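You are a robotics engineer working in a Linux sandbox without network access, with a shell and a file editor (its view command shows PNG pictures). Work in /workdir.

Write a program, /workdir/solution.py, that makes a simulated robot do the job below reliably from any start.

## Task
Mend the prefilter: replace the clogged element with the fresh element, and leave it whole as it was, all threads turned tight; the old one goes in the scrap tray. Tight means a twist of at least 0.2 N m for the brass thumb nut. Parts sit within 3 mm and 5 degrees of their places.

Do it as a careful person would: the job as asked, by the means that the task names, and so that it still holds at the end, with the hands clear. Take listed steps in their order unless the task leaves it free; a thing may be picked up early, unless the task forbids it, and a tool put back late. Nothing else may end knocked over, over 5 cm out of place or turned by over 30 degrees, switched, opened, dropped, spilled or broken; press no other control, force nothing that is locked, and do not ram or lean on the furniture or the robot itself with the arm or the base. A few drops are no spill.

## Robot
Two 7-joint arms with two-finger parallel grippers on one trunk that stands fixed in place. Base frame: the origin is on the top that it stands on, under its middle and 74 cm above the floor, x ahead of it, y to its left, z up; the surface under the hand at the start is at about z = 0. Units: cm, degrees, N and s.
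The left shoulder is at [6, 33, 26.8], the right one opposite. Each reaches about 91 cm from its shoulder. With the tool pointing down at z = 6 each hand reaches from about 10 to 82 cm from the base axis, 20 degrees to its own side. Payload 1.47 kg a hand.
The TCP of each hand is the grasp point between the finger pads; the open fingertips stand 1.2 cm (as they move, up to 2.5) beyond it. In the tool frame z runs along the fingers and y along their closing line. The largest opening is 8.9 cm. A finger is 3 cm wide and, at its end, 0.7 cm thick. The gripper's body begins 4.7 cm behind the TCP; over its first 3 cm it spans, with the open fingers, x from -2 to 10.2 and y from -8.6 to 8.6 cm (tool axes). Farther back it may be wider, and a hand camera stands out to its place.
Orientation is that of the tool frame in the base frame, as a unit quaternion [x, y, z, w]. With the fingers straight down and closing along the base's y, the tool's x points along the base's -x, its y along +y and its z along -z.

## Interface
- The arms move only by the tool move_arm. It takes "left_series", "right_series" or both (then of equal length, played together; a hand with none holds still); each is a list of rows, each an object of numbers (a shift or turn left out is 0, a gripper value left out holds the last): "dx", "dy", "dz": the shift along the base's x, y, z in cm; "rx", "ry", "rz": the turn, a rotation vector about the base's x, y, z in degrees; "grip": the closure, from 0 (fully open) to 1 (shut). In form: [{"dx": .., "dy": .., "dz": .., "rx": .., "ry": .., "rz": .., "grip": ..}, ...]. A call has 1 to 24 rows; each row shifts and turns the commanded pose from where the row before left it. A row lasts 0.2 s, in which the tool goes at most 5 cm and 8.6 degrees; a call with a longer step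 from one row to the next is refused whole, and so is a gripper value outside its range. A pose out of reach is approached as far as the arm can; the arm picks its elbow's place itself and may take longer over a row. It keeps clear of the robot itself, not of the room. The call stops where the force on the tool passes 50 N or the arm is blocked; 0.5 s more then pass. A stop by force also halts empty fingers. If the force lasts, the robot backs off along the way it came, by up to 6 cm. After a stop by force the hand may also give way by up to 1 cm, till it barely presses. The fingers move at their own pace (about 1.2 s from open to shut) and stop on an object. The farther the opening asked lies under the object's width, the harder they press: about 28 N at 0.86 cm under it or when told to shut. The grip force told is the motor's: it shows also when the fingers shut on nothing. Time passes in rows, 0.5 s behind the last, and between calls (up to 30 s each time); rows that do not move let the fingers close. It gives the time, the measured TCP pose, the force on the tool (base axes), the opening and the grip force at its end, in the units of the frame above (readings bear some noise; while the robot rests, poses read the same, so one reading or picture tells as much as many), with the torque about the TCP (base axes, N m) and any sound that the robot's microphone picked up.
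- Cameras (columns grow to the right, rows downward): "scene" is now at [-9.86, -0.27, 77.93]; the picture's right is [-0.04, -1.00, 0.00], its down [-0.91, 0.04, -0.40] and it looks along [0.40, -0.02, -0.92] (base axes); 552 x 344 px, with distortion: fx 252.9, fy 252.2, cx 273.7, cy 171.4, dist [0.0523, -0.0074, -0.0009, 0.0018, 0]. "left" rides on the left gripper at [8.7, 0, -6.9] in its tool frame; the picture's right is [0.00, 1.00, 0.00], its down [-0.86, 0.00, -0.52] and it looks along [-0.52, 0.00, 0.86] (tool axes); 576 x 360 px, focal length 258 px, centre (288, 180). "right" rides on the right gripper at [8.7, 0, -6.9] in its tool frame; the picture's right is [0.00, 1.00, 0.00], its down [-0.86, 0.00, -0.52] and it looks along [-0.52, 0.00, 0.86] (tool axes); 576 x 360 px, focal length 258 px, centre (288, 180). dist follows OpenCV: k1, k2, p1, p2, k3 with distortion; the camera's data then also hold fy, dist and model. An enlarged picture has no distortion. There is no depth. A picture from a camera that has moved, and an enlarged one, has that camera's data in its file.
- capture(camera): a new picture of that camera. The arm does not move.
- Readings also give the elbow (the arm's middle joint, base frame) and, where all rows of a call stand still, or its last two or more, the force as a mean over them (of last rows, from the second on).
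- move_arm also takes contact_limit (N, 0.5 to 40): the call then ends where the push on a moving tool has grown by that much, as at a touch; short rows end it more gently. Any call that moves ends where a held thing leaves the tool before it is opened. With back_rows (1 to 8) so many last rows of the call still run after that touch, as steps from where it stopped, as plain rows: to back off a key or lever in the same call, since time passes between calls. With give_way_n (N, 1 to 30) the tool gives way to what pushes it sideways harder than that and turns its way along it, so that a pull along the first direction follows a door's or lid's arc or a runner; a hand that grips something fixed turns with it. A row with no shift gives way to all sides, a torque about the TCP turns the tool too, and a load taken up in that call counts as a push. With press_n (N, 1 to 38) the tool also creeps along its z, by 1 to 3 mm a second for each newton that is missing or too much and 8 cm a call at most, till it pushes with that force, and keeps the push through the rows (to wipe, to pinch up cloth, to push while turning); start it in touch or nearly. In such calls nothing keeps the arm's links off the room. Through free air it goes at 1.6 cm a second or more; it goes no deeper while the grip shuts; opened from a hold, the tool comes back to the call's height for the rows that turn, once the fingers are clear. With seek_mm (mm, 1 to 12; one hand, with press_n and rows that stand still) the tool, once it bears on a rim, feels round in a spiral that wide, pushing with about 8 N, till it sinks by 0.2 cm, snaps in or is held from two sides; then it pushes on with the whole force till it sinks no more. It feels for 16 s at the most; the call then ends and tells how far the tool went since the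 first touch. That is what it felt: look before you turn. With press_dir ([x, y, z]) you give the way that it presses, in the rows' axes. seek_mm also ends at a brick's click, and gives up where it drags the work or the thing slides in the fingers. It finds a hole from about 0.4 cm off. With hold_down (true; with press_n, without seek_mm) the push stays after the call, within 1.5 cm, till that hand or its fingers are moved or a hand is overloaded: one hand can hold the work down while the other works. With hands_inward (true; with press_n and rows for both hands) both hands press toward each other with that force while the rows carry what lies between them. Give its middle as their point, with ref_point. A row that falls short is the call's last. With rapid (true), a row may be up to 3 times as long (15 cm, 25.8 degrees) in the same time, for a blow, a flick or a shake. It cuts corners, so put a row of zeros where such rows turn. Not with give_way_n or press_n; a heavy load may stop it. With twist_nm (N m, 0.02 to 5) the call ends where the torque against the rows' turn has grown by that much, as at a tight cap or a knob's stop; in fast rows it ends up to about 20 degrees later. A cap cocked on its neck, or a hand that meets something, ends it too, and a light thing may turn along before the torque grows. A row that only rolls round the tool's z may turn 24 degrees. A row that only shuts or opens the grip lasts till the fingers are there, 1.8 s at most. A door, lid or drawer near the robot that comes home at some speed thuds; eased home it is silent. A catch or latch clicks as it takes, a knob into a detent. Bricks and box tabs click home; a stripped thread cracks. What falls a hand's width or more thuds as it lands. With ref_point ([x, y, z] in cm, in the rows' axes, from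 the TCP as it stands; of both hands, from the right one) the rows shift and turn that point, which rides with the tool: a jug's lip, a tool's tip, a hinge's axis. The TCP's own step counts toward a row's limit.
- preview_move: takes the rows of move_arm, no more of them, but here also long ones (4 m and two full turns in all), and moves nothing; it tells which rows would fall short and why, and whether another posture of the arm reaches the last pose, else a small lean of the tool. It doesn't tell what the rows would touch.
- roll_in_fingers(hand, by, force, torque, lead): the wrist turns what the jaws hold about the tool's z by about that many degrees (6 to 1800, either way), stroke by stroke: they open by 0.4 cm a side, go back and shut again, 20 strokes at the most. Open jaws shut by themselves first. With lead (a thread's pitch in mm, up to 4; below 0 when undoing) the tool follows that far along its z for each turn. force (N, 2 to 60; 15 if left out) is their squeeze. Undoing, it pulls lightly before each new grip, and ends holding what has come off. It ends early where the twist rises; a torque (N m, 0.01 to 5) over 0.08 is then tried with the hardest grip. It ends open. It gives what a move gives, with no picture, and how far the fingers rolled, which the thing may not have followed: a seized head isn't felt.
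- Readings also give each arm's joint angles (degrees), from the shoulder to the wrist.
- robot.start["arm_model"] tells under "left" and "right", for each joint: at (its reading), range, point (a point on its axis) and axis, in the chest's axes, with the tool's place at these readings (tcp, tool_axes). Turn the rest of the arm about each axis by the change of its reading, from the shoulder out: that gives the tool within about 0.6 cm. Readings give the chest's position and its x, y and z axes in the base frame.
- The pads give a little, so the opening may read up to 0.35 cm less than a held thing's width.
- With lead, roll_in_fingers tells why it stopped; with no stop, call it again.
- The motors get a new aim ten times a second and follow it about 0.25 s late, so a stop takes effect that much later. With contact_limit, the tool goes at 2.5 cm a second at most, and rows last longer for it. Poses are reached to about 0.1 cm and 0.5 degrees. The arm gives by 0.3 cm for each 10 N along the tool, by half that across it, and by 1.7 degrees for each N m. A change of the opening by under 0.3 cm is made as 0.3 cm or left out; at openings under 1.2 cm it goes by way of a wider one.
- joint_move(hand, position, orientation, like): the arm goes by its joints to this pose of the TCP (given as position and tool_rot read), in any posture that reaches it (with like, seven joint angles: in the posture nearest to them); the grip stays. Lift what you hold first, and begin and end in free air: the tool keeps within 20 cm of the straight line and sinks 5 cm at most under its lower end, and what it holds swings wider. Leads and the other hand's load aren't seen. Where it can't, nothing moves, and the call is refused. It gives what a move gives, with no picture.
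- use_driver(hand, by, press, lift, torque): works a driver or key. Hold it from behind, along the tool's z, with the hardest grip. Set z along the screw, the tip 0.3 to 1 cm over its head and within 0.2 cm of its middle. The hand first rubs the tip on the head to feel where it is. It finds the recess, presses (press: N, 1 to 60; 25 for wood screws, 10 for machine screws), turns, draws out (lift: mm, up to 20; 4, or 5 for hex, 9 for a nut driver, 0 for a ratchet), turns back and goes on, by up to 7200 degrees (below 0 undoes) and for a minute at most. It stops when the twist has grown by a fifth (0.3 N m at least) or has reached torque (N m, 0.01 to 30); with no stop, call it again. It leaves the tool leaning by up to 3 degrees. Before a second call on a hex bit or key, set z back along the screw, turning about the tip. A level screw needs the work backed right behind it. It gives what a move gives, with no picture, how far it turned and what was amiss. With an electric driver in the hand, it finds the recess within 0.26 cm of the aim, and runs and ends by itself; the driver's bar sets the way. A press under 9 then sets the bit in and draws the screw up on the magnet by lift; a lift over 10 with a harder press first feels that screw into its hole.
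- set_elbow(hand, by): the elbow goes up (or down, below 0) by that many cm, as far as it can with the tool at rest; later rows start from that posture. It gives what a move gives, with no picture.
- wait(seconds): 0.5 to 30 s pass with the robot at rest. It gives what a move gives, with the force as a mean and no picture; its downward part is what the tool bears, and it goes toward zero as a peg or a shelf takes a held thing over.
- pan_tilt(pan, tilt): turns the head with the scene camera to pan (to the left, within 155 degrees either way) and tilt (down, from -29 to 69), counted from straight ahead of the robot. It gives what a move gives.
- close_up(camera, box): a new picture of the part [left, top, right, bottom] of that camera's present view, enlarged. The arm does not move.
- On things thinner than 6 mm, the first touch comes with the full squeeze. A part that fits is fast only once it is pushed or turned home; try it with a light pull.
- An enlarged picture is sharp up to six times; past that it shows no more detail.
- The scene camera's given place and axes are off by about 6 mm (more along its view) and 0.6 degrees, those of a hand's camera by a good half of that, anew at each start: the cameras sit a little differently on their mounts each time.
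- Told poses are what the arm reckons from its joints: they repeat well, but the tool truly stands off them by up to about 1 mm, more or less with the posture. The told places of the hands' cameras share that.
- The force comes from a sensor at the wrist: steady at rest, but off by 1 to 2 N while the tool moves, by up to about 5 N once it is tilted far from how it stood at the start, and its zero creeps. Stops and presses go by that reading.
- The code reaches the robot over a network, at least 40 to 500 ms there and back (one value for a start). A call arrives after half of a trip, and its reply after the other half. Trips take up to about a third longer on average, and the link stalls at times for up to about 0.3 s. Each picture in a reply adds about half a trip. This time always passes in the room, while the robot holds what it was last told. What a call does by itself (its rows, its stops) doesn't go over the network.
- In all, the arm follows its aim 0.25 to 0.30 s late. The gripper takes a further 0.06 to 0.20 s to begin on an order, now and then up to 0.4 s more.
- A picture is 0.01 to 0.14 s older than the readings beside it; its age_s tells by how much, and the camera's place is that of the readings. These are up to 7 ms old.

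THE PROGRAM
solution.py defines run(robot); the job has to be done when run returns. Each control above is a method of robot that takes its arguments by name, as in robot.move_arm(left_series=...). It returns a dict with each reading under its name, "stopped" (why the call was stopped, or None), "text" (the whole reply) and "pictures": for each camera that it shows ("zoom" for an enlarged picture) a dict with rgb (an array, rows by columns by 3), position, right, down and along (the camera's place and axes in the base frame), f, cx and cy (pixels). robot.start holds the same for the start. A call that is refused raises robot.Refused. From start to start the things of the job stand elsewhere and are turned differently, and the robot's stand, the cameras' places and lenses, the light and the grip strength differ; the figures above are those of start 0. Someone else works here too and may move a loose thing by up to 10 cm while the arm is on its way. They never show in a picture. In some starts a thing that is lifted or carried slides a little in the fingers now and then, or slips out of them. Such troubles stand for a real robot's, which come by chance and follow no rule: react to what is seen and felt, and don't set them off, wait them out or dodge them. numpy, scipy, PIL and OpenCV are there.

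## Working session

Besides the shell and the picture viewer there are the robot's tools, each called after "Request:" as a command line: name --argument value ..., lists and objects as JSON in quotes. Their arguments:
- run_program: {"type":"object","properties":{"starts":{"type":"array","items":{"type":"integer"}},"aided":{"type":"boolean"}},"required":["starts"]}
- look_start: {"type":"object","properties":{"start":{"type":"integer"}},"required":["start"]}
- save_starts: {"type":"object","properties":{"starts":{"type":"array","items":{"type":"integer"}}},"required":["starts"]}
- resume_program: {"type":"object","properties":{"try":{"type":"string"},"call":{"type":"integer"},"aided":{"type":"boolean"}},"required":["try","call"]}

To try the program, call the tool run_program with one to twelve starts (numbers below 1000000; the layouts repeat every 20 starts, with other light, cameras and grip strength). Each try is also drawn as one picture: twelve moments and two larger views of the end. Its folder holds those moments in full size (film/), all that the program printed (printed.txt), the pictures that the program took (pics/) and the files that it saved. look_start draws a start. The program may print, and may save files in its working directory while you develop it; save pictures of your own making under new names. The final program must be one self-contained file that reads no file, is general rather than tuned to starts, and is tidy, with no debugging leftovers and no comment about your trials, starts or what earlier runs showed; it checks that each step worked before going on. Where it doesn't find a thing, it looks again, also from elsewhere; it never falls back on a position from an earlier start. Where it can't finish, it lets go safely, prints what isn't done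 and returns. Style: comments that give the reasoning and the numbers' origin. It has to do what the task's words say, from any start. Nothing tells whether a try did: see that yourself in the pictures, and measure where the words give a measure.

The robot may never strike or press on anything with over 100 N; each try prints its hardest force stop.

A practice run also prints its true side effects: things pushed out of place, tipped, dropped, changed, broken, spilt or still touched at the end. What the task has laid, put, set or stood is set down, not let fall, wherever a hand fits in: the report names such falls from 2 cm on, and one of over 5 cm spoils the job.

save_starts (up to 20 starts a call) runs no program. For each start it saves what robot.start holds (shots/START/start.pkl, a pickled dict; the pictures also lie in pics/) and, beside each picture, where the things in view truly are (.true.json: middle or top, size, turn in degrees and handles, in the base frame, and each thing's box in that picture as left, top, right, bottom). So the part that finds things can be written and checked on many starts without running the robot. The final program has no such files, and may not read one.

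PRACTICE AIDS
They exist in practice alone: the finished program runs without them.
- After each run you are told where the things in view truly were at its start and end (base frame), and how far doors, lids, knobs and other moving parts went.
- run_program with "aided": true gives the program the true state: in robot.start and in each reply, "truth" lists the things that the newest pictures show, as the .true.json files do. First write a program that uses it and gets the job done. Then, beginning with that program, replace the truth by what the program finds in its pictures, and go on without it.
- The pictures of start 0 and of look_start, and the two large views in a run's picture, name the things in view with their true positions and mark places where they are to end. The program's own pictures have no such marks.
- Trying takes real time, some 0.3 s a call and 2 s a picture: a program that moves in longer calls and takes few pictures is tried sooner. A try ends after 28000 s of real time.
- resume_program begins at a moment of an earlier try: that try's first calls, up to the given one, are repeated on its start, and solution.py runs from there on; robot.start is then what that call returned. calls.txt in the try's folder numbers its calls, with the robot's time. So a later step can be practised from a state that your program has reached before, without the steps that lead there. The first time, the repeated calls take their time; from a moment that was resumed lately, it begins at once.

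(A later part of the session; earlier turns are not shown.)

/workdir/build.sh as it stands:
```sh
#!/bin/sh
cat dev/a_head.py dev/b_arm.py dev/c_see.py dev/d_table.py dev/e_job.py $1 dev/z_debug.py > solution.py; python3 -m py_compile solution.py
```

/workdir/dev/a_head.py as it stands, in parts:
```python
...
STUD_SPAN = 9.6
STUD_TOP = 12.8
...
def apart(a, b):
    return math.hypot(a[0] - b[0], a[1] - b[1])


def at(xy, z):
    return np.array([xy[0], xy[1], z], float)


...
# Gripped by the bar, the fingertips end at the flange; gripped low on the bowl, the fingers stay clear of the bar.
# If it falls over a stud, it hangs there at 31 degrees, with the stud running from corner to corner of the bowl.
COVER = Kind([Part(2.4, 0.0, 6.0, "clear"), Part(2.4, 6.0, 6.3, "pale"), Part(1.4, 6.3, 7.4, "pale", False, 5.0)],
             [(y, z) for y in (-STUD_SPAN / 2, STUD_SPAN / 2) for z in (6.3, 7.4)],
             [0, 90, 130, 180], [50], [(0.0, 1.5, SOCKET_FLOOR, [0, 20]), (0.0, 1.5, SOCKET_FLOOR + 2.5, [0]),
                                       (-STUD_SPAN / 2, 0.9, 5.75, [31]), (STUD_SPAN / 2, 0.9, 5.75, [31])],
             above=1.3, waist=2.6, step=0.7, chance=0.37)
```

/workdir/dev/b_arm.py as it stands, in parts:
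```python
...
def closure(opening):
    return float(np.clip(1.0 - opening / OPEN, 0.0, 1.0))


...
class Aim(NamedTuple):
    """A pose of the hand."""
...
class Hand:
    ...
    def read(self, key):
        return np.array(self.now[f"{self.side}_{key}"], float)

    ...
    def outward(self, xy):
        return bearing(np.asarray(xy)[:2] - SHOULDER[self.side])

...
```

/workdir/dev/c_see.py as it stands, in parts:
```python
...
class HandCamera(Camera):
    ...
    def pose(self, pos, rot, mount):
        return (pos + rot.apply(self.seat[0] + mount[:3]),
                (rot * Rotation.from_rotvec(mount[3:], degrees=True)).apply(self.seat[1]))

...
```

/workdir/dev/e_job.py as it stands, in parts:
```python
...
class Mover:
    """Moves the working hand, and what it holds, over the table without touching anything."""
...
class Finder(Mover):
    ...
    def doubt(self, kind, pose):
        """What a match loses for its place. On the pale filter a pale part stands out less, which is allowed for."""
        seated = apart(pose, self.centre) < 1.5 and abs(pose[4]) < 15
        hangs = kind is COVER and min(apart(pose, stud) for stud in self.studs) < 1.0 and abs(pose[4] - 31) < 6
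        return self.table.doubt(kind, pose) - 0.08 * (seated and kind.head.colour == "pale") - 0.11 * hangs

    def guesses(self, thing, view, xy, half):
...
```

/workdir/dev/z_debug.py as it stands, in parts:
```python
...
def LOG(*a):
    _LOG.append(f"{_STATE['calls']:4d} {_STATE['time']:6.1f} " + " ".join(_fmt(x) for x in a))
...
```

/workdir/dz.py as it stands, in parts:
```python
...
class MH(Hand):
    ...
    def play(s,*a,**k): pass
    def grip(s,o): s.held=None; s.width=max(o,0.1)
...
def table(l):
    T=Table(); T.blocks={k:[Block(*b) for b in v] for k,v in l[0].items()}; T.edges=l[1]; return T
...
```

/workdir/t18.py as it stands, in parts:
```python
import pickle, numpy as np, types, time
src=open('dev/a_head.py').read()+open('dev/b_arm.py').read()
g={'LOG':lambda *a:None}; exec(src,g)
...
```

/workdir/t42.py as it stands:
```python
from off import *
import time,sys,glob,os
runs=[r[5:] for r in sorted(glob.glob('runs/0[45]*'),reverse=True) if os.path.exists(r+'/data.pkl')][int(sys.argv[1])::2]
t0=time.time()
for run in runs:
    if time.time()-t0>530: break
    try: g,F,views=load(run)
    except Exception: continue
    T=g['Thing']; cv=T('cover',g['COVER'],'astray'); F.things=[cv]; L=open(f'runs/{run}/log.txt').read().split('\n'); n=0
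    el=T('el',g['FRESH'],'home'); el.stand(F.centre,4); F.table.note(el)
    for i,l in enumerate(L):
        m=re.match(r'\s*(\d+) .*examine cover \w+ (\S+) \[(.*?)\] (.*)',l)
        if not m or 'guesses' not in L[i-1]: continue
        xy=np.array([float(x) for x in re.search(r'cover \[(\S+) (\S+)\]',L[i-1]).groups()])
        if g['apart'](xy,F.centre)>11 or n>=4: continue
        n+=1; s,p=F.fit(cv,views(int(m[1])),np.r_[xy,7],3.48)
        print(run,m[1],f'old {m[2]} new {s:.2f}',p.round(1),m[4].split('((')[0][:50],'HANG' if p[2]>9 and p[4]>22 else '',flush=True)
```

```bash
cd /workdir && python3 - <<'E'
def sub(f,a,b,n=1):
    s=open(f).read(); assert s.count(a)==1,(f,a,s.count(a)); open(f,'w').write(s.replace(a,b))
sub('dev/a_head.py',"(-STUD_SPAN / 2, 0.9, 5.75, [31]), (STUD_SPAN / 2, 0.9, 5.75, [31])],","(-STUD_SPAN / 2, 1.2, 5.9, [0, 31]), (STUD_SPAN / 2, 1.2, 5.9, [0, 31])],")
sub('dev/a_head.py',"# If it falls over a stud, it hangs there at 31 degrees, with the stud running from corner to corner of the bowl.","# Over a stud it hangs upright, or at 31 degrees with the stud running from corner to corner of the bowl.")
for f in ('dev/d_table.py','dev/e_job.py'):
    a='''        hangs = kind is COVER and min(apart(pose, stud) for stud in self.studs) < 1.0 and abs(pose[4] - 31) < 6
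        return self.table.doubt(kind, pose) - 0.08 * (seated and kind.head.colour == "pale") - 0.11 * hangs
'''
    if a in open(f).read(): sub(f,a,'''        hangs = kind is COVER and min(math.dist(pose[:3], at(xy, STUD_TOP - 2.6)) for xy in self.studs) < 1.2
        return self.table.doubt(kind, pose) - (0.08 * seated + 0.11 * hangs) * (kind.head.colour == "pale")
''')
E
export OMP_NUM_THREADS=1; (python3 t42.py 0 > /tmp/t42_0.txt 2>&1 &) ; python3 t42.py 1 > /tmp/t42_1.txt 2>&1; sleep 45; cat /tmp/t42_?.txt | sed 's/  */ /g' | cut -c1-150
awk '$1>=170 && $1<=330' runs/058_start321/log.txt | grep -v "guesses\|go_over\|repose" | cut -c1-200 | head -40
```

```text
058_start321 142 old 0.21 new 0.21 [ 26.6 10.3 7.8 134.9 -1.7 0. ] (TRUE (26.50 10.20 7.70) -135.00 0) 
058_start321 457 old -0.08 new -0.06 [30.8 14.2 9.6 42. -2.2 0. ] (TRUE (50.60 -8.20 3.70) -149.00 180) 
058_start311 148 old 0.21 new 0.21 [ 26.6 10.3 7.8 134.9 -0.5 0. ] (TRUE (26.50 10.20 7.70) -135.00 0) 
058_start311 352 old -0.07 new 0.02 [ 30.2 14.2 10.9 194.7 29.8 135. ] (TRUE (29.30 13.50 10.20) -120.00 31) HANG
058_start311 374 old -0.03 new 0.04 [ 29.4 13.5 10.2 222.3 31. 106.1] (TRUE (29.30 13.50 10.20) -120.00 31) HANG
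058_start311 381 old -0.06 new 0.06 [ 28.9 13.9 10.2 239.6 30.5 90.5] (TRUE (29.30 13.50 10.20) -120.00 31) HANG
058_start272 176 old -0.05 new 0.17 [ 30.4 13.8 10.1 18. 31. 142.4] (TRUE (30.50 13.80 10.10) -106.00 31) HANG
058_start272 202 old -0.10 new -0.09 [ 25.9 11.1 7.7 127.2 0. 0. ] (TRUE (30.50 13.80 10.10) -106.00 31) 
058_start272 214 old -0.09 new -0.09 [ 21.8 7.7 3.7 137.2 94.7 -14. ] (TRUE (30.50 13.80 10.10) -106.00 31) 
058_start272 221 old -0.03 new 0.17 [ 30.5 13.8 10.1 22.7 31. 137.2] (TRUE (30.50 13.80 10.10) -106.00 31) HANG
058_start265 147 old 0.18 new 0.23 [33.2 17.3 9.7 99.1 11.2 26.4] (TRUE (33.20 17.50 9.80) -145.00 9) 
058_start265 169 old 0.22 new 0.22 [ 33. 17.9 8. 124.3 1.7 0. ] (TRUE (33.40 17.60 8.00) -146.00 9) 
058_start265 190 old 0.24 new 0.24 [ 33.1 17.9 8. 123.1 3.4 0. ] (TRUE (33.40 17.60 8.10) -146.00 11) 
058_start265 406 old 0.09 new 0.10 [ 33.2 18. 8.6 113.4 19.5 24.1] (TRUE (33.30 18.10 8.70) -134.00 19) 
058_start262 153 old -0.09 new -0.10 [ 25.2 5.7 4.1 301.9 128.8 5.8] (TRUE (19.90 -14.90 5.90) 45.00 180) 
 180) 
055_start240 277 old 0.21 new 0.21 [ 26.5 10.4 7.8 135. 1.2 0. ] (TRUE (26.50 10.30 7.70) -135.00 0) 
051_start229 153 old 0.15 new 0.16 [ 26.6 9.7 8.3 150.7 9.5 -17.4] (TRUE (26.70 10.40 8.30) -135.00 5) 
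043_start214 314 old 0.14 new 0.13 [ 28.3 1.1 2.3 191.9 90. -9.3] (TRUE (28.40 0.90 2.40) -81.00 90) 
043_start214 340 old 0.14 new 0.14 [ 28.3 1.2 2.3 190.6 88.2 -11.6] (TRUE (28.40 0.90 2.40) -81.00 90) 
043_start214 484 old -0.12 new -0.09 [ 31. 13.2 10. 284.9 31. 10.9] (TRUE (40.30 -24.40 2.40) 51.00 90) HANG
043_start214 524 old -0.16 new -0.11 [ 26.4 9.6 7.7 114.8 -1.2 0. ] (TRUE (40.30 -24.40 2.40) 51.00 90) 
043_start210 292 old 0.06 new 0.14 [ 33.6 17.4 7.8 134.3 0. 0. ] (TRUE (33.70 17.40 7.70) -135.00 0) 
043_start210 308 old 0.09 new 0.17 [ 33.6 17.4 7.8 134.3 1.2 0. ] (TRUE (33.70 17.40 7.70) -135.00 0) 
043_start210 316 old 0.05 new 0.13 [ 33.8 17.3 7.8 134.9 2.3 0. ] (TRUE (33.70 17.40 7.70) -135.00 0) 
058_start315 151 old -0.05 new -0.03 [ 25.8 10.8 10.6 314.9 38. 11.6] (TRUE (22.70 6.30 10.30) -126.00 0) HANG
058_start315 158 old -0.06 new 0.12 [ 22.7 6.1 10.2 145.1 -0.5 0. ] (TRUE (22.70 6.30 10.30) -126.00 0) 
058_start315 174 old 0.11 new 0.11 [ 22.8 6.2 10.2 144.4 0.5 0. ] (TRUE (22.70 6.30 10.30) -126.00 0) 
058_start273 155 old 0.10 new 0.10 [ 33.2 3.3 2.4 137.4 88.8 -10.5] (TRUE (33.10 3.30 2.40) -134.00 90) 
058_start273 172 old 0.10 new 0.10 [ 33.1 3.2 2.4 135.8 88.8 -9.3] (TRUE (33.10 3.30 2.40) -134.00 90) 
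058_start263 149 old 0.17 new 0.17 [ 26.3 10.2 8.3 133.7 -2.3 0. ] (TRUE (26.60 10.40 8.30) -135.00 4) 
047_start225 273 old 0.22 new 0.21 [ 33.5 17.3 7.8 134.9 1.2 0. ] (TRUE (33.60 17.40 7.70) -135.00 0) 
 172  388.0    ! move_arm heard: thud
 172  388.0 INJECT [22.14 -2.29 24.92] -0.02
 173  389.5 TROUBLE it slipped out of the fingers
 181  398.5 examine clogged element right -1.00 [22.15 -2.28 2.50 0.00 0.00 0.00] (TRUE (24.60 5.10 3.50) -149.00 0) ()
 197  416.0 examine clogged element right 0.14 [24.61 5.16 3.65 -4.44 0.00 0.00] (TRUE (24.60 5.10 3.50) -149.00 0) ((0.14 0) (-0.05 39) (-0.09 23) (-0.18 36) (-0.20 90) (-0.21 34))
 197  416.0   grips ((2.98 -23 0.00 0.00) (4.04 -38 0.00 0.00) (4.17 37 0.00 0.00) (4.47 -8 0.00 0.00))
 202  428.5 TROUBLE something is in the fingers' way
 215  446.3 examine clogged element right 0.11 [24.61 5.17 3.67 2.90 0.00 0.00] (TRUE (24.60 5.10 3.50) -149.00 0) ((0.11 0) (0.11 -1) (-0.05 31) (-0.05 28) (-0.12 37) (-0.19 39))
 215  446.3   grips ((3.90 44 0.00 0.00) (4.23 -31 0.00 0.00) (4.73 -31 0 0) (4.80 -16 0.00 0.00))
 220  458.1 TROUBLE something is in the fingers' way
 233  477.7 examine clogged element right 0.13 [24.50 5.25 3.59 191.56 -0.54 0.00] (TRUE (24.60 5.10 3.50) -149.00 0) ((0.13 0) (0.13 0) (-0.06 39) (-0.08 23) (-0.10 37) (-0.22 37))
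 239  492.7   grips ((2.81 -82 0.00 0.00) (2.88 -67 0.00 0.00) (4.02 -97 0.00 0.00) (4.20 -22 0.00 0.00))
 244  505.9 TROUBLE something is in the fingers' way
 258  531.4 examine clogged element right 0.13 [24.63 5.10 3.67 0.00 0.00 0.00] (TRUE (24.60 5.10 3.50) -149.00 0) ((0.13 0) (0.12 -1) (-0.05 28) (-0.09 26) (-0.11 34) (-0.22 37))
 258  531.4   grips ((4.52 41 0.00 0.00) (4.53 -34 0.00 0.00) (4.90 -34 0 0) (5.04 -34 0 0))
 263  543.3 TROUBLE something is in the fingers' way
 276  563.3 examine clogged element right 0.11 [24.66 5.13 3.67 5.79 0.00 0.00] (TRUE (24.60 5.10 3.50) -149.00 0) ((0.11 -1) (0.10 1) (-0.04 27) (-0.07 29) (-0.13 28) (-0.23 40))
 281  577.2 drag [24.66 5.13] [0.71 -0.71 0.00] ([25.22 4.56 8.62] 120.00 0) [2.52 -2.53 -0.06] [0.60 1.00 2.40] (2.32 2.44 2.58 2.59 2.72)
 290  587.9 examine clogged element right -0.22 [27.32 2.83 2.76 297.69 148.69 0.00] (TRUE (28.80 0.90 1.60) -136.00 90) ((-0.26 180) (-0.30 140))
 305  604.3 examine clogged element right 0.23 [28.90 0.89 1.60 312.59 90.00 0.00] (TRUE (28.80 0.90 1.60) -136.00 90) ((0.23 90) (0.20 99) (0.03 83) (0.02 84) (-0.01 37) (-0.05 37) (-0.05 37))
 305  604.3   grips ((5.09 -103 25 0) (6.40 -103 0 0) (6.81 -103 45 0) (6.86 77 0 0))
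 313  627.2 TROUBLE something is in the fingers' way
```

```bash
cd /workdir && cat > dev/inj4.py <<'E'


# ======== fault injection (practice only): drops over the studs ========
import random
_INJ = {"rng": None, "step": 0, "n": 0}
_go = Mover.go_over
def _go2(self, *a, **k):
    if _INJ["rng"] is None:
        _INJ["rng"] = random.Random(int(self.robot.start["pictures"]["scene"]["rgb"].sum()) + 1)
        _INJ["plan"] = {4, 7, _INJ["rng"].choice([5, 6])}
    rng, hand = _INJ["rng"], self.hand
    if self.load and self.grip.square and _INJ["n"] in _INJ["plan"] and _INJ["step"] < 1:
        _INJ["step"] += 1
        xy = rng.choice(self.studs) + np.array([rng.uniform(-1.2, 1.2), rng.uniform(-1.2, 1.2)])
        _go(self, [Aim(at(xy, 10), hand.pose.phi + rng.uniform(-40, 40)), Aim(at(xy, 10), hand.outward(xy))])
        held = hand.held
        hand.grip(held + 2.5); hand.play([{}] * 3)
        LOG("INJECT", hand.pos, hand.pose.lean)
        hand.held = held
        hand.play([{"grip": closure(held - 0.6)}])
    return _go(self, *a, **k)
Mover.go_over = _go2
E
./build.sh dev/inj4.py; awk 'length>120' dev/[a-e]_*.py | grep -v LOG
```

```text
(no output)
```

Request:
run_program --starts '[260,262,265,268,272,273,276,279]' --aided true

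```text
start 260: the program ran to its end; ended at 1298 s after 729 calls; force stops 0; side effects: none; picture: runs/059_start260/film.png
truly, at the start (base frame, cm): fresh element middle [31.3, 3.0, 2.5], turned 113.0 degrees; filter cover middle [26.5, 10.2, 7.7], turned -135.0 degrees; brass thumb nut middle [29.9, 13.6, 12.3], turned -135.0 degrees; brass thumb nut middle [23.1, 6.9, 12.3], turned -135.0 degrees; clogged element middle [26.5, 10.2, 6.5], turned -135.0 degrees; scrap top [17.3, -11.7, 0.4], turned -135.0 degrees; scrap tray middle [17.3, -11.7, 1.1], turned -135.0 degrees; leaflet middle [65.2, 19.3, 13.3], turned -156.0 degrees
truly, at the end (base frame, cm): fresh element middle [26.5, 10.3, 6.5], turned -155.0 degrees; filter cover middle [26.5, 10.3, 7.7], turned -136.0 degrees; brass thumb nut middle [29.9, 13.6, 12.3], turned -121.0 degrees; brass thumb nut middle [23.1, 6.9, 12.3], turned -11.0 degrees; clogged element middle [17.0, -11.0, 2.0], turned -27.0 degrees; scrap top [17.3, -11.7, 0.4], turned -135.0 degrees; scrap tray middle [17.3, -11.7, 1.1], turned -135.0 degrees
The filter is mended.

start 262: the program ran to its end; ended at 1336 s after 756 calls; force stops 0; side effects: none; picture: runs/059_start262/film.png
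truly, at the start (base frame, cm): fresh element middle [17.3, 5.1, 2.5], turned 15.0 degrees; filter cover middle [26.5, 10.2, 7.7], turned -135.0 degrees; brass thumb nut middle [29.9, 13.6, 12.3], turned -135.0 degrees; brass thumb nut middle [23.1, 6.9, 12.3], turned -135.0 degrees; clogged element middle [26.5, 10.2, 6.5], turned -135.0 degrees; scrap top [17.3, -11.7, 0.4], turned -135.0 degrees; leaflet middle [56.8, 7.0, 13.3], turned -145.0 degrees; scrap tray middle [17.3, -11.7, 1.1], turned -135.0 degrees
truly, at the end (base frame, cm): fresh element middle [26.5, 10.3, 6.5], turned -52.0 degrees; filter cover middle [26.5, 10.3, 7.7], turned -135.0 degrees; brass thumb nut middle [29.9, 13.6, 12.3], turned -81.0 degrees; brass thumb nut middle [23.1, 6.9, 12.3], turned -57.0 degrees; clogged element middle [17.4, -11.5, 2.9], turned -75.0 degrees; scrap top [17.3, -11.6, 0.4], turned -135.0 degrees; scrap tray middle [17.3, -11.6, 1.1], turned -135.0 degrees
The filter is mended.

start 265: the program ran to its end; ended at 1194 s after 850 calls; force stops 0; side effects: none; picture: runs/059_start265/film.png
truly, at the start (base frame, cm): fresh element middle [35.4, 1.6, 2.5], turned 132.0 degrees; filter cover middle [33.6, 17.3, 7.7], turned -135.0 degrees; brass thumb nut middle [37.0, 20.7, 12.3], turned -135.0 degrees; brass thumb nut middle [30.2, 13.9, 12.3], turned -135.0 degrees; clogged element middle [33.6, 17.3, 6.5], turned -135.0 degrees; scrap top [24.4, -4.6, 0.4], turned -135.0 degrees; leaflet middle [59.5, 5.9, 13.3], turned -134.0 degrees; scrap tray middle [24.4, -4.6, 1.1], turned -135.0 degrees
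truly, at the end (base frame, cm): fresh element middle [30.2, 13.8, 10.7], turned 136.0 degrees; filter cover middle [23.9, 9.9, 2.4], turned -59.0 degrees; brass thumb nut middle [44.5, 13.7, 0.9], turned -88.0 degrees; brass thumb nut middle [32.4, -13.4, 0.9], turned 173.0 degrees; clogged element middle [24.5, -4.6, 2.9], turned -59.0 degrees; scrap top [24.4, -4.6, 0.4], turned -135.0 degrees; scrap tray middle [24.4, -4.6, 1.1], turned -135.0 degrees
Not done: fit the fresh element; fit the cover; fit the first nut; fit the second nut; tighten the nuts; see t

start 268: the program ran to its end; ended at 1274 s after 900 calls; force stops 0; side effects: none; picture: runs/059_start268/film.png
truly, at the start (base frame, cm): fresh element middle [31.4, -1.1, 2.5], turned -61.0 degrees; filter cover middle [30.1, 13.8, 7.7], turned -135.0 degrees; brass thumb nut middle [33.4, 17.2, 12.3], turned -135.0 degrees; brass thumb nut middle [26.7, 10.4, 12.3], turned -135.0 degrees; clogged element middle [30.1, 13.8, 6.5], turned -135.0 degrees; scrap top [20.9, -8.1, 0.4], turned -135.0 degrees; leaflet middle [60.7, 11.5, 13.3], turned -144.0 degrees; scrap tray middle [20.9, -8.1, 1.1], turned -135.0 degrees
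truly, at the end (base frame, cm): fresh element middle [26.6, 10.5, 10.7], turned -72.0 degrees; filter cover middle [39.2, -13.3, 2.4], turned -16.0 degrees; brass thumb nut middle [28.0, 27.0, 0.9], turned -109.0 degrees; brass thumb nut middle [14.6, 10.5, 0.9], turned -102.0 degrees; clogged element middle [21.0, -8.0, 2.9], turned -61.0 degrees; scrap top [20.9, -8.1, 0.4], turned -135.0 degrees; scrap tray middle [20.9, -8.1, 1.1], turned -135.0 degrees
Not done: fit the fresh element; fit the cover; fit the first nut; fit the second nut; tighten the nuts; see t

start 272: the program ran to its end; ended at 1178 s after 746 calls; force stops 0; side effects: none; picture: runs/059_start272/film.png
truly, at the start (base frame, cm): fresh element middle [12.1, 1.3, 2.5], turned 31.0 degrees; filter cover middle [26.5, 10.2, 7.7], turned -135.0 degrees; brass thumb nut middle [29.9, 13.6, 12.3], turned -135.0 degrees; brass thumb nut middle [23.1, 6.9, 12.3], turned -135.0 degrees; clogged element middle [26.5, 10.2, 6.5], turned -135.0 degrees; scrap top [17.3, -11.7, 0.4], turned -135.0 degrees; leaflet middle [51.0, 1.1, 13.3], turned -138.0 degrees; scrap tray middle [17.3, -11.7, 1.1], turned -135.0 degrees
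truly, at the end (base frame, cm): fresh element middle [26.9, 8.4, 6.3], turned 112.0 degrees; filter cover middle [41.5, 17.8, 3.7], turned -125.0 degrees; brass thumb nut middle [23.4, 19.5, 0.9], turned -62.0 degrees; brass thumb nut middle [28.0, 25.6, 0.9], turned -114.0 degrees; clogged element middle [17.4, -11.4, 2.9], turned -58.0 degrees; scrap top [17.3, -11.7, 0.4], turned -135.0 degrees; leaflet middle [51.0, 1.1, 13.3], turned -138.0 degrees; scrap tray middle [17.3, -11.7, 1.1], turned -135.0 degrees
Not done: fit the fresh element; fit the cover; fit the first nut; fit the second nut; tighten the nuts; see t

start 273: the program ran to its end; ended at 1693 s after 923 calls; force stops 0; side effects: none; picture: runs/059_start273/film.png
truly, at the start (base frame, cm): fresh element middle [37.7, 16.0, 2.5], turned 89.0 degrees; filter cover middle [26.5, 10.2, 7.7], turned -135.0 degrees; brass thumb nut middle [29.9, 13.6, 12.3], turned -135.0 degrees; brass thumb nut middle [23.1, 6.9, 12.3], turned -135.0 degrees; scrap top [21.1, -6.0, 0.4], turned 110.0 degrees; leaflet middle [65.3, 15.3, 13.3], turned -139.0 degrees
truly, at the end (base frame, cm): fresh element middle [29.9, 13.8, 10.7], turned 48.0 degrees; filter cover middle [41.1, 1.4, 2.4], turned 73.0 degrees; brass thumb nut middle [37.0, 24.1, 0.9], turned -121.0 degrees; brass thumb nut middle [29.6, 25.5, 0.9], turned -116.0 degrees; clogged element middle [21.2, -6.1, 2.9], turned -165.0 degrees; scrap top [21.1, -6.0, 0.4], turned 110.0 degrees; scrap tray middle [21.1, -6.0, 1.1], turned 110.0 degrees
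Not done: fit the fresh element; fit the cover; fit the first nut; fit the second nut; tighten the nuts; see t

start 276: the program ran to its end; ended at 1710 s after 938 calls; force stops 0; side effects: none; picture: runs/059_start276/film.png
truly, at the start (base frame, cm): fresh element middle [32.7, 2.3, 2.5], turned -5.0 degrees; filter cover middle [23.0, 6.7, 7.7], turned -135.0 degrees; brass thumb nut middle [26.4, 10.1, 12.3], turned -135.0 degrees; brass thumb nut middle [19.6, 3.3, 12.3], turned -135.0 degrees; clogged element middle [23.0, 6.7, 6.5], turned -135.0 degrees; scrap top [12.7, -6.8, 0.4], turned -43.0 degrees; leaflet middle [57.1, 4.5, 13.3], turned -139.0 degrees; scrap tray middle [12.7, -6.8, 1.1], turned -43.0 degrees
truly, at the end (base frame, cm): fresh element middle [23.0, 6.7, 6.5], turned 155.0 degrees; filter cover middle [23.0, 6.8, 7.7], turned -135.0 degrees; brass thumb nut middle [26.4, 10.1, 12.3], turned -73.0 degrees; brass thumb nut middle [19.6, 3.3, 12.3], turned -62.0 degrees; clogged element middle [12.8, -6.6, 2.9], turned -179.0 degrees; scrap top [12.7, -6.8, 0.4], turned -43.0 degrees
The filter is mended.

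start 279: the program ran to its end; ended at 1589 s after 789 calls; force stops 0; side effects: none; picture: runs/059_start279/film.png
truly, at the start (base frame, cm): fresh element middle [27.4, 19.3, 2.5], turned 139.0 degrees; filter cover middle [30.1, 13.8, 7.7], turned -135.0 degrees; brass thumb nut middle [33.4, 17.2, 12.3], turned -135.0 degrees; brass thumb nut middle [26.7, 10.4, 12.3], turned -135.0 degrees; clogged element middle [30.1, 13.8, 6.5], turned -135.0 degrees; scrap top [20.9, -8.1, 0.4], turned -135.0 degrees; scrap tray middle [20.9, -8.1, 1.1], turned -135.0 degrees; leaflet middle [69.6, 18.1, 13.3], turned -129.0 degrees
truly, at the end (base frame, cm): fresh element middle [30.0, 13.8, 6.5], turned -21.0 degrees; filter cover middle [30.1, 13.8, 7.7], turned 45.0 degrees; brass thumb nut middle [33.4, 17.2, 12.3], turned -68.0 degrees; brass thumb nut middle [26.7, 10.4, 12.3], turned -46.0 degrees; clogged element middle [21.0, -8.1, 2.9], turned -49.0 degrees; scrap top [20.9, -8.1, 0.4], turned -135.0 degrees; scrap tray middle [20.9, -8.1, 1.1], turned -135.0 degrees
The filter is mended.
```

```bash
cd /workdir; python3 sm.py 059 1300 2>&1 | cut -c1-520
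```

```text
== 059_start260  729 1297.5 The filter is mended.
||p | p | G 
  145 DROP(23,7,24) ex+23t31 g [161 the fingers missed the cover] ex+28t31 g [183 the fingers missed the cover] ex+24t31 g [209 the fingers missed the cover] ex+25t30 g29.81 p | G 
  253 DROP(22,8,20) ex-5!(20,11,2.2,t113 e0.6 t103) ex+22t103 g p ex+24t89 | ex+27 G i i i ex+22 | ex+38 G 
  413 DROP(23,8,24) ex+25t31 g9.60 p-0.9 ex+21 ex+30 G i | ex+32 G i i i | ex+32 G i ||ex+23t89 |
== 059_start262  756 1335.8 The filter is mended.
||p | p | G 
  146 DROP(22,7,23) ex+19t31 g p | G p ex+21 | ex+24 G 
  244 DROP(31,14,20) ex-7!(31,15,3.0,t0) <257  gap 10.31> ex+26t89 g p ex+26t89 g90 p ex+29 G i ex+22 | ex+8t90 ex+15t90 g p ex+24t90 g90 p ex+38 G 
  457 DROP(23,7,24) ex+22t31 g8.39 p ex+22 ex+31 G i | ex+32 G i | ex+31 G i ||ex+23 |
== 059_start265  850 1194.1 Not done: fit the fresh element; fit the cover; fit the first nut; fit
||p | p | G 
  142 DROP(31,14,24) ex+22t31 g p+0.7 | G p ex+23 | ex+29 G 
  228 DROP(30,14,20) ex-10!(35,18,6.6,t3) ex-14!(30,14,3.5,t40) ex-9!(33,19,6.6,t0) ex-22!(28,8,3.1,t28) ex-100!(33,2,2.9,t40) ex-19!(6,1,3.8,t40) ex-17!(26,10,2.7,t0) ex-100!(37,33,2.9,t40) ex-13!(31,11,6.2,t13) ex-100!(31,-17,2.9,t40) ex-100!(31,-19,1.6,t90) ex-100!(10,7,2.9,t40) ex-10!(33,11,4.2,t24) ex-100!(3,-13,2.9,t40) ex-100!(18,-20,2.9,t40) [429 the fresh element is not in sight] <444 left hand out of reach, approached as far as the arm can: row 1 > ex-10!(35,18,6.5,t0) ex-13!(30,14,3.4,t40) ex-10!(34,19,6
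== 059_start268  900 1273.8 Not done: fit the fresh element; fit the cover; fit the first nut; fit
||p | p | G 
  145 DROP(34,17,23) ex+14t31 g p | G p ex+22 | ex+28 G 
  234 DROP(27,11,20) ex-11!(31,14,6.7,t0) ex-17!(28,16,7.1,t0) ex-7!(30,15,6.5,t0) ex-100!(24,2,2.9,t40) ex-100!(32,-0,2.9,t40) ex-13!(40,-11,3.3,t-12) ex-20!(6,1,3.3,t31) ex-100!(39,31,2.9,t40) ex-8!(34,19,3.5,t-1) ex-100!(35,-17,2.9,t40) ex-3!(51,-17,2.8,t37) ex-100!(51,-17,2.8,t37) ex-100!(12,7,2.9,t40) ex-8!(35,15,10.4,t9) ex-100!(4,-11,2.9,t40) ex-100!(20,-18,2.9,t40) [451 the fresh element is not in sight] ex-8!(31,15,6.5,t0) ex-15!(27,11,3.8,t37) ex-16!(31,14,5.6,t90) ex-100!(25,2,2.9,t40) ex-100!(33,0,2.9,t
== 059_start272  746 1178.2 Not done: fit the fresh element; fit the cover; fit the first nut; fit
||p | p | G <142 stopped in row 6 (right hand): the held thing left the tool; the> ex+23 g p | G p ex+22 | ex+30 G 
  237 DROP(24,7,20) ex+9t89 ex+8t89 ex-16!(45,21,5.4,t31) g [281 the fingers missed the fresh element] ex+8t89 ex-15!(45,21,5.5,t34) g [323 the fingers missed the fresh element] ex+7t89 ex-14!(45,21,5.4,t34) ex+7t89 ex+10t89 g [387 the fingers missed the fresh element] ex+8t89 ex-17!(44,22,5.3,t0) [428 something is in the hand's way] ex+7t89 ex-9!(45,21,5.4,t28) ex+9t89 ex+10t89 g [478 the fingers missed the fresh element] ex+8t89 ex-15!(45,21,5.4,t34) [519 something is in the hand's way] ex+8t89 ex-16!(45,21,5.3,t
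== 059_start273  923 1692.7 Not done: fit the fresh element; fit the cover; fit the first nut; fit
||p | p | G 
  145 DROP(30,14,23) ex+26t31 g p | G p ex+22 | ex+28 G 
  234 DROP(30,13,20) ex-10!(32,15,3.6,t34) ex-16!(33,13,2.7,t23) ex-17!(42,1,3.0,t1) ex-4!(25,11,6.8,t0) ex-10!(31,11,9.6,t0) ex-100!(36,1,2.9,t40) ex-100!(8,-0,2.9,t40) ex-13!(42,1,2.9,t28) ex-100!(38,30,2.9,t40) ex-11!(31,15,3.1,t0) ex-100!(38,-20,2.9,t40) ex-100!(30,-4,2.9,t40) ex-100!(12,6,2.9,t40) ex-100!(2,22,2.5,t0) ex-100!(4,-12,2.9,t40) ex-100!(21,-19,2.9,t40) exL-21!(67,57,3.1,t34) [458 the fresh element is not in sight] ex-12!(33,12,5.4,t31) ex-8!(33,15,3.5,t28) ex-18!(42,1,2.5,t0) ex-11!(23,10,5.6,t0) e
== 059_start276  938 1709.8 The filter is mended.
||p | p | G 
  144 DROP(26,10,24) ex+31t31 g2.45 [166 the table is not where it was expected] p-1.1 | G p ex+22 | ex+24 G 
  254 DROP(21,4,20) ex-15!(23,7,5.8,t90) ex+23t89 g p ex+24t89 g p ex+24t89 g p ex+26t89 <382  (13.61 -7.31 39.70) (73.20 54.10 2.00 64.20 -35.00 73.90 -62.30> <383  (13.61 -7.31 39.70) (73.20 54.10 2.00 64.20 -35.00 73.90 -62.30> <384  (14.89 -7.09 38.49) (70.70 56.70 1.20 67.40 -36.40 67.60 -61.30> <385  (14.89 -7.09 38.49) (70.70 56.70 1.20 67.40 -36.40 67.60 -61.30> g90 p ex+30 g p [438 the fresh element does not stand up] ex+31 [456 the fresh element is no longer where it was seen] ex-100!(32,-16,2.5,t0) ex+31
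  588 DROP(19,4,24) ex+27t31 g0.05 p-0.9 ex+21 ex+31 G i | ex+30 G i i i i | ex+31 G i i i i ||ex+22 |
== 059_start279  789 1588.6 The filter is mended.
||p | p | G 
  141 DROP(34,18,24) ex+21t31 g p | G p ex+22 | ex+19 G 
  225 DROP(35,17,20) ex-8!(34,18,3.0,t0) ex+19t90 [263 something is in the fingers' way] ex+18t90 g p ex+25t89 g90 p ex+29 G i ex+21 | ex+6t90 ex+9t90 ex+10t90 g90 p ex+35 G 
  446 DROP(35,17,24) ex+24t31 g p ex+20 ex+15t90 ex+20t90 g p ex+14t90 g90 p ex+33 G i | ex+30 G i | ex+32 G i ||ex+22 |
```

```bash
cd /workdir && awk '$1>=145 && $1<=240' runs/059_start260/log.txt | grep -v "guesses\|repose" | cut -c1-190 | grep -v "go_over.*20.79" | head -30; echo; awk '$1>=237 && $1<=430' runs/059_start272/log.txt | grep -v "guesses\|repose" | grep -v "go_over.*18.14" | cut -c1-190 | head -36
```

```text
 145  327.3 INJECT [23.47 7.31 23.56] -0.00
 146  328.8 TROUBLE it slipped out of the fingers
 154  337.1 examine cover right 0.23 [23.44 7.27 10.06 47.34 31.00 90.00] (TRUE (23.50 7.20 10.10) -132.00 31) ((0.23 31) (0.12 34) (0.08 31) (-0.05 2) (-0.05 1) (-0.05 26) (-0.06 0))
 154  337.1   grips ((2.90 -19 0.00 0.00) (4.50 -19 0 0.00) (4.83 -19 -31.00 31.00) (5.96 -19 0 0.00))
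 155  337.1 go_over 0 ([24.73 8.67 14.53] 47.34 0.00) z 21.30 2
 161  358.4 grip cover 4.59 [-0.40 -0.20 4.20] False 0.00 [58.00 4.00 8.00 127.00 -1.00 50.00 19.00]
 161  358.4 TROUBLE the fingers missed the cover
 175  376.8 examine cover right 0.28 [23.42 7.32 10.13 48.05 31.00 92.33] (TRUE (23.40 7.30 10.10) -129.00 31) ((0.28 31) (0.22 33) (0.16 33) (0.04 -1) (-0.04 31) (-0.04 -3) (-0.09 0))
 175  376.8   grips ((3.86 -16 0.00 0.00) (4.84 -16 -30.96 30.96) (5.35 -16 0 0.00) (6.67 -16 0 0.00))
 176  376.8 go_over 0 ([24.69 8.73 14.60] 50.76 0.00) z 21.30 2
 183  397.1 grip cover 4.56 [-0.60 -0.50 4.20] False 0.00 [40.00 4.00 26.00 127.00 -2.00 49.00 16.00]
 183  397.1 TROUBLE the fingers missed the cover
 196  415.2 examine cover right 0.24 [23.10 7.56 10.16 53.16 29.76 89.46] (TRUE (23.50 7.30 10.20) -128.00 31) ((0.24 30) (0.18 33) (0.04 2) (0.01 0) (0.00 -2) (-0.08 1) (-0.12 0))
 203  433.6   grips ((3.01 -71 0.00 0.00) (3.20 -71 29.76 -29.76) (4.48 -71 0 0.00) (4.89 109 -29.76 29.76))
 204  433.6 go_over 0 ([24.20 9.03 14.67] -127.46 0.00) z 21.30 2
 209  445.8 grip cover 4.56 [-0.10 -0.50 2.90] False 0.00 [36.00 -29.00 17.00 157.00 11.00 51.00 -83.00]
 209  445.8 TROUBLE the fingers missed the cover
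 223  469.1 examine cover right 0.25 [23.22 7.46 10.16 58.22 29.84 92.17] (TRUE (23.20 7.50 10.20) -119.00 30) ((0.25 30) (0.20 33) (0.16 29) (-0.01 -1) (-0.05 32) (-0.06 0) (-0.08 0))
 223  469.1   grips ((3.90 -6 -29.81 29.81) (4.88 -6 0.00 0.00) (6.36 -6 0 0.00) (7.31 -6 0 0.00))
 224  469.1 go_over 0 ([23.82 8.44 12.15] 60.72 -29.81) z 21.62 2
 230  489.9 grip cover 4.72 [-0.50 0.60 0.00] False 29.81 [47.00 29.00 23.00 97.00 -6.00 85.00 11.00]
 232  492.4 go_over 0 ([38.53 -10.54 6.05] 34.70 0.00) z 21.31 2
 236  509.4 put_down cover right [38.50 -10.50 3.75] -0.05 0.07 0.00 [25.00 4.00 10.00 144.00 -1.00 32.00 1.00] 3.72
 238  513.5 DONE take the cover off
 238  513.5   grips ((1.81 -5 0.00 0.00) (1.82 10 0.00 0.00) (1.84 -20 0.00 0.00) (1.87 -35 0.00 0.00))
 239  513.5 go_over 0 ([26.49 10.25 8.70] 59.94 0.00) z 17.30 2

 237  458.1 INJECT [24.31 7.37 19.62] -0.00
 238  459.5 TROUBLE it slipped out of the fingers
 246  467.8 examine fresh element right 0.09 [27.10 8.22 6.20 20.69 85.75 0.00] (TRUE (27.10 8.20 6.30) 108.00 89) ((0.09 86) (-0.09 0) (-0.14 87) (-0.18 87) (-0.19 0) (-0.23 34) (-0.28 41))
 253  475.6 examine fresh element right 0.08 [27.11 8.23 6.25 19.34 88.46 0.00] (TRUE (27.10 8.20 6.30) 108.00 89) ((0.08 89) (-0.09 0) (-0.14 90) (-0.20 52) (-0.23 0) (-0.24 40) (-0.28 89))
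 273  497.0 examine fresh element right -0.16 [45.12 21.35 5.44 160.84 31.31 0.00] (TRUE (27.10 8.20 6.30) 108.00 89) ((-0.18 0) (-0.27 43) (-0.28 40))
 273  497.0   grips ((4.35 -42 0 0) (6.29 -42 0 0) (6.29 -42 0 0) (7.16 -42 -25 0))
 274  497.0 go_over 0 ([27.38 8.33 7.07] 20.69 0) z 17.30 2
 281  516.4 grip fresh element 3.87 [-3.30 10.70 -0.70] False 0 [45.00 14.00 18.00 129.00 -7.00 37.00 47.00]
 281  516.4 TROUBLE the fingers missed the fresh element
 295  534.8 examine fresh element right 0.08 [27.01 8.24 6.13 22.04 87.10 0.00] (TRUE (27.00 8.30 6.30) 108.00 89) ((0.08 88) (-0.08 0) (-0.10 0) (-0.13 46) (-0.15 89) (-0.18 39) (-0.28 91))
 315  558.4 examine fresh element right -0.15 [44.98 21.21 5.51 149.45 34.21 0.00] (TRUE (27.00 8.30 6.30) 108.00 89) ((-0.18 0) (-0.25 23))
 315  558.4   grips ((5.37 -41 0 0) (6.96 -41 0 0) (7.24 49 0 0) (7.43 -41 0 0))
 316  558.4 go_over 0 ([27.29 8.35 7.06] 22.04 0) z 17.30 2
 323  577.4 grip fresh element 3.87 [-3.60 9.30 1.10] False 0 [48.00 14.00 15.00 129.00 -5.00 37.00 45.00]
 323  577.4 TROUBLE the fingers missed the fresh element
 337  596.0 examine fresh element right 0.07 [26.96 8.32 6.13 22.04 88.65 0.00] (TRUE (26.90 8.40 6.30) 110.00 89) ((0.05 90) (-0.05 0) (-0.09 0) (-0.10 40) (-0.14 86) (-0.22 90) (-0.23 90))
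 358  620.4 examine fresh element right -0.14 [45.09 21.31 5.37 153.50 34.21 0.00] (TRUE (26.90 8.40 6.30) 110.00 89) ((-0.18 0) (-0.21 34) (-0.29 34))
 366  629.7 examine fresh element right 0.07 [26.94 8.28 6.05 22.23 90.00 0.00] (TRUE (26.90 8.40 6.30) 110.00 89) ((0.07 90) (-0.08 -6) (-0.14 40) (-0.16 90) (-0.22 1) (-0.23 34) (-0.29 90)
 373  637.8 examine fresh element right 0.10 [26.90 8.38 6.20 22.23 90.00 0.00] (TRUE (26.90 8.40 6.30) 110.00 89) ((0.09 90) (-0.11 0) (-0.14 90) (-0.20 90) (-0.22 52) (-0.24 0) (-0.30 90))
 380  651.8   grips ((6.69 72 0 0) (6.84 72 0 0) (6.95 72 0 0) (7.20 -18 0 0))
 381  651.8 go_over 0 ([27.17 8.49 7.25] 22.23 0) z 17.30 2
 387  669.7 grip fresh element 3.92 [-3.10 6.10 4.90] False 0 [27.00 -12.00 24.00 158.00 8.00 34.00 66.00]
 387  669.7 TROUBLE the fingers missed the fresh element
 402  694.4 examine fresh element right 0.08 [26.95 8.42 6.20 23.58 87.10 0.00] (TRUE (26.90 8.40 6.30) 110.00 89) ((0.08 87) (-0.09 0) (-0.16 84) (-0.21 37) (-0.23 0) (-0.23 90) (-0.24 40))
 424  719.7 examine fresh element right -0.17 [44.19 21.60 5.30 8.69 0.00 0.00] (TRUE (26.90 8.40 6.30) 110.00 89) ((-0.21 37) (-0.28 46) (-0.28 40))
 424  719.7   grips ((7.47 50 0 0) (8.15 -40 0 0) (8.63 -40 0 0) (8.77 -40 0 0))
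 425  719.7 go_over 0 ([26.95 8.42 7.13] 113.58 0) z 17.30 2
 428  726.6 TROUBLE something is in the hand's way
```

```bash
cd /workdir && awk '$1>=140 && $1<=590' runs/059_start276/log.txt | grep -v "guesses\|repose\|elbow low" | cut -c1-170 | grep -v "go_over.*\(20.79\|18.14\|26.00\)" | head -70
```

```text
 140  326.5 go_over 0 ([26.30 10.19 10.00] 35.85 0.00) z 23.55 2
 144  332.3 INJECT [26.30 10.16 23.54] -0.00
 145  333.9 TROUBLE it slipped out of the fingers
 153  342.4 examine cover right 0.31 [26.04 10.60 10.06 121.40 28.67 5.81] (TRUE (26.10 10.60 10.20) -143.00 31) ((0.30 32) (0.26 28) (0.04 2) (-0.04 29) (-0.05 3) (-0.07
 153  342.4   grips ((1.82 -29 -2.45 2.45) (3.38 -29 0 0.00) (3.65 -29 0.00 0.00) (3.75 -29 0 0.00))
 154  342.4 go_over 0 ([25.47 11.55 12.08] 36.50 -2.45) z 17.57 2
 160  364.5 grip cover 4.73 [2.60 -2.30 1.60] False 2.45 [66.00 12.00 0.00 120.00 1.00 50.00 29.00]
 162  366.9 go_over 0 ([37.56 21.58 6.42] 58.96 0.00) z 21.27 2
 166  383.1 TROUBLE the table is not where it was expected
 170  389.7 go_over 0 ([37.62 12.65 6.42] 54.16 0.00) z 21.27 2
 173  404.6 put_down cover right [38.50 12.00 4.40] -1.11 -1.13 0.00 [56.00 29.00 -1.00 108.00 1.00 43.00 1.00] 2.26
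 175  408.8 DONE take the cover off
 175  408.8   grips ((1.81 -7 0.00 0.00) (1.82 8 0.00 0.00) (1.84 -22 0.00 0.00) (1.87 -37 0.00 0.00))
 176  408.8 go_over 0 ([22.99 6.65 8.70] 59.94 0.00) z 17.30 2
 187  425.7 grip clogged element 3.16 [-0.30 0.10 0.50] True 0.00 [60.00 6.00 7.00 136.00 -1.00 39.00 8.00]
 198  437.9 tray ([12.78 -6.69] 136.74)
 199  437.9 go_over 0 ([12.78 -6.69 5.10] 15.56 0.00) z 19.55 2
 203  451.9 put_down clogged element right [12.78 -6.69 2.90] 0.02 -60.00 0.00 [60.00 -18.00 19.00 169.00 12.00 28.00 52.00] 1.13
 217  467.8 tray ([12.80 -6.68] 136.55)
 229  480.3 examine clogged element right 0.22 [12.71 -6.78 2.93 0.00 0.00 0.00] (TRUE (12.80 -6.60 2.90) -179.00 0) ((0.22 0) (-0.12 177) (-0.16 90) (-0.17 90) (-0.18 89
 229  480.3 DONE put the clogged element in the tray
 236  490.0 examine fresh element right 0.24 [32.68 2.22 2.65 -5.79 0.00 0.00] (TRUE (32.70 2.30 2.50) -5.00 0) ((0.24 0) (-0.11 177) (-0.11 177) (-0.13 86) (-0.14 87) (-
 236  490.0   grips ((2.27 46 0.00 0.00) (2.70 31 0.00 0.00) (2.73 -14 0.00 0.00) (2.87 1 0.00 0.00))
 237  490.0 go_over 0 ([32.68 2.22 4.70] 99.21 0.00) z 17.30 2
 240  497.3 centred fresh element [32.68 2.22 5.00] (([32.70 2.24] 0.88 False))
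 248  508.8 grip fresh element 3.07 [0.00 0.10 0.20] True 0.00 [46.00 13.00 6.00 135.00 -2.00 32.00 -44.00]
 250  511.3 go_over 0 ([20.63 4.21 10.00] 65.48 0.00) z 19.55 2
 254  517.5 INJECT [20.61 4.26 19.56] -0.00
 255  518.8 TROUBLE it slipped out of the fingers
 263  529.2 examine fresh element right -0.15 [23.16 6.52 5.85 224.04 90.00 0.00] (TRUE (7.60 18.50 1.60) -37.00 89) ((-0.15 86) (-0.15 -6) (-0.21 0) (-0.22 90) (-0.24 0)
 278  544.7    ? preview right hand would fall short: row 3, 4, 5, 6, 7 (row 3: the arm would meet the other arm; short by 1.1 cm and 7.0 degrees; another posture of the 
 283  551.5 examine fresh element right 0.23 [7.69 18.61 1.60 52.96 87.10 0.00] (TRUE (7.60 18.50 1.60) -37.00 89) ((0.23 87) (0.03 89) (-0.09 37) (-0.10 39) (-0.10 31) (
 283  551.5   grips ((4.66 55 45 0) (4.70 55 45 0) (4.99 55 25 0) (5.33 55 25 0))
 284  551.5 go_over 0 ([8.80 17.77 2.99] 142.96 45) z 30.00 2
 291  575.2 grip fresh element 4.99 [-0.20 0.90 -0.40] False 0 [67.00 26.00 8.00 127.00 79.00 39.00 -138.00]
 297  588.6 go_over 0 ([30.63 27.68 2.99] 144.09 45) z 30.00 2
 302  607.3 put_down fresh element right [29.50 28.50 1.60] 0.01 76.18 45 [51.00 53.00 6.00 79.00 49.00 59.00 -120.00] 10.60
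 316  628.4 examine fresh element right 0.24 [29.49 28.58 1.50 54.52 90.00 0.00] (TRUE (29.50 28.60 1.60) -36.00 89) ((0.24 90) (0.04 89) (0.02 90) (-0.12 33) (-0.12 39) 
 316  628.4   grips ((2.69 -15 0 0) (2.90 -15 0 0) (3.48 -15 0 0) (4.60 -15 -33 90))
 317  628.4 go_over 0 ([29.66 28.82 2.65] 54.52 0) z 17.30 2
 322  645.3 grip fresh element 3.13 [-0.20 0.20 0.10] False 0 [67.00 52.00 3.00 74.00 -3.00 55.00 16.00]
 324  647.8 go_over 0 ([33.78 21.20 2.65] 137.59 0) z 17.50 2
 328  665.6 put_down fresh element right [34.00 21.00 1.60] 0.06 74.73 0 [51.00 42.00 15.00 92.00 -13.00 47.00 -66.00] 2.67
 339  679.4 examine fresh element right 0.24 [33.90 21.09 1.45 138.61 88.65 0.00] (TRUE (34.00 21.20 1.60) 48.00 89) ((0.24 90) (0.03 89) (-0.01 31) (-0.05 40) (-0.05 27)
 339  679.4   grips ((1.00 76 -33 90) (2.45 76 0 0) (2.94 76 -25 0) (2.95 76 0 0))
 340  679.4    ? preview right hand would fall short: row 5, 6, 8, 9 (row 5: the arm is stretched; short by 0.7 cm and 12.0 degrees; another posture of the arm reaches th
 341  679.4    ? preview right hand would fall short: row 5, 6, 8, 9, 10 (row 5: the arm is stretched; short by 0.2 cm and 23.0 degrees; another posture of the arm reache
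 342  679.4    ? preview right hand would fall short: row 7, 8, 9, 10 (row 7: the arm is stretched; short by 0.2 cm and 23.0 degrees; another posture of the arm reaches t
 343  679.4    ? preview right hand would fall short: row 9, 10 (row 9: the arm would meet the other arm; short by 9.9 cm and 1.0 degrees; another posture of the arm reac
 344  679.4    ? preview right hand would fall short: row 5, 6, 7, 8, 9, 10 (row 5: the arm is stretched; short by 1.7 cm and 21.0 degrees; another posture of the arm rea
 345  679.4    ? preview right hand would fall short: row 5, 6, 9, 10, 11, 12 (row 5: the arm is stretched; short by 0.2 cm and 23.0 degrees; another posture of the arm r
 346  679.4    ? preview right hand would fall short: row 7, 8, 9, 10, 11, 12 (row 7: the arm is stretched; short by 0.3 cm and 22.0 degrees; another posture of the arm r
 347  679.4    ? preview right hand would fall short: row 8, 9, 10, 11 (row 8: the arm would meet the other arm; short by 2.8 cm and 11.0 degrees; another posture of the 
 348  679.4 go_over 1 ([33.67 21.29 2.65] 138.61 0) z 17.30 2
 355  700.9 grip fresh element 3.13 [0.10 0.00 0.00] False 0 [51.00 42.00 15.00 92.00 -14.00 48.00 -67.00]
 357  703.4 go_over 0 ([38.24 24.15 2.65] 150.31 0) z 17.50 2
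 362  720.2 put_down fresh element right [38.50 24.00 1.60] 0.01 89.74 0 [50.00 52.00 16.00 76.00 -16.00 55.00 -82.00] 2.63
 374  736.1 examine fresh element right 0.26 [38.57 24.03 1.45 150.40 90.00 0.00] (TRUE (38.50 24.10 1.60) 61.00 89) ((0.25 90) (0.04 39) (0.03 40) (0.02 89) (0.02 0) (0.
 374  736.1   grips ((0.86 90 -33 90) (3.03 90 0 0) (3.18 90 0 0) (3.22 90 -25 0))
 375  736.1    ? preview right hand would fall short: row 5, 6, 7, 8, 9, 10, 11 (row 5: the arm is stretched; short by 1.0 cm and 24.0 degrees; another posture of the arm
 376  736.1    ? preview right hand would fall short: row 4, 5, 6, 7, 8, 9, 10, 11, 12 (row 4: the arm is stretched; short by 0.1 cm and 3.0 degrees; another posture of t
 377  736.1    ? preview right hand would fall short: row 6, 7, 8, 9, 10, 11, 12 (row 6: the arm is stretched; short by 0.2 cm and 24.0 degrees; another posture of the ar
 378  736.1 go_over 0 ([37.48 24.65 3.07] 150.40 -33) z 17.62 3
 385  758.0 grip fresh element 3.16 [-0.20 -0.10 0.10] False 90 [71.00 57.00 1.00 67.00 -36.00 68.00 -61.00]
 387  760.5 go_over 0 ([32.65 -11.42 3.76] -23.13 57) z 30.00 2
 395  789.2 put_down fresh element right [34.00 -12.00 2.50] 0.10 -62.13 57 [75.00 12.00 -6.00 152.00 -78.00 57.00 162.00] 3.32
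 411  812.1 examine fresh element right 0.30 [34.15 -11.93 2.43 -0.19 0.00 0.00] (TRUE (34.10 -11.90 2.50) -76.00 0) ((0.30 -1) (0.30 -1) (0.19 9) (0.15 23) (0.12 28) (0.
 411  812.1   grips ((4.72 53 25 0) (5.19 53 25 0) (5.20 53 0.00 0.00) (5.28 68 25 0))
 412  812.1 go_over 0 ([34.15 -12.27 3.53] 89.81 25) z 30.00 2
 420  836.2 grip fresh element 3.16 [-0.20 0.10 -0.10] False 0 [35.00 -0.00 -2.00 157.00 68.00 22.00 -120.00]
```

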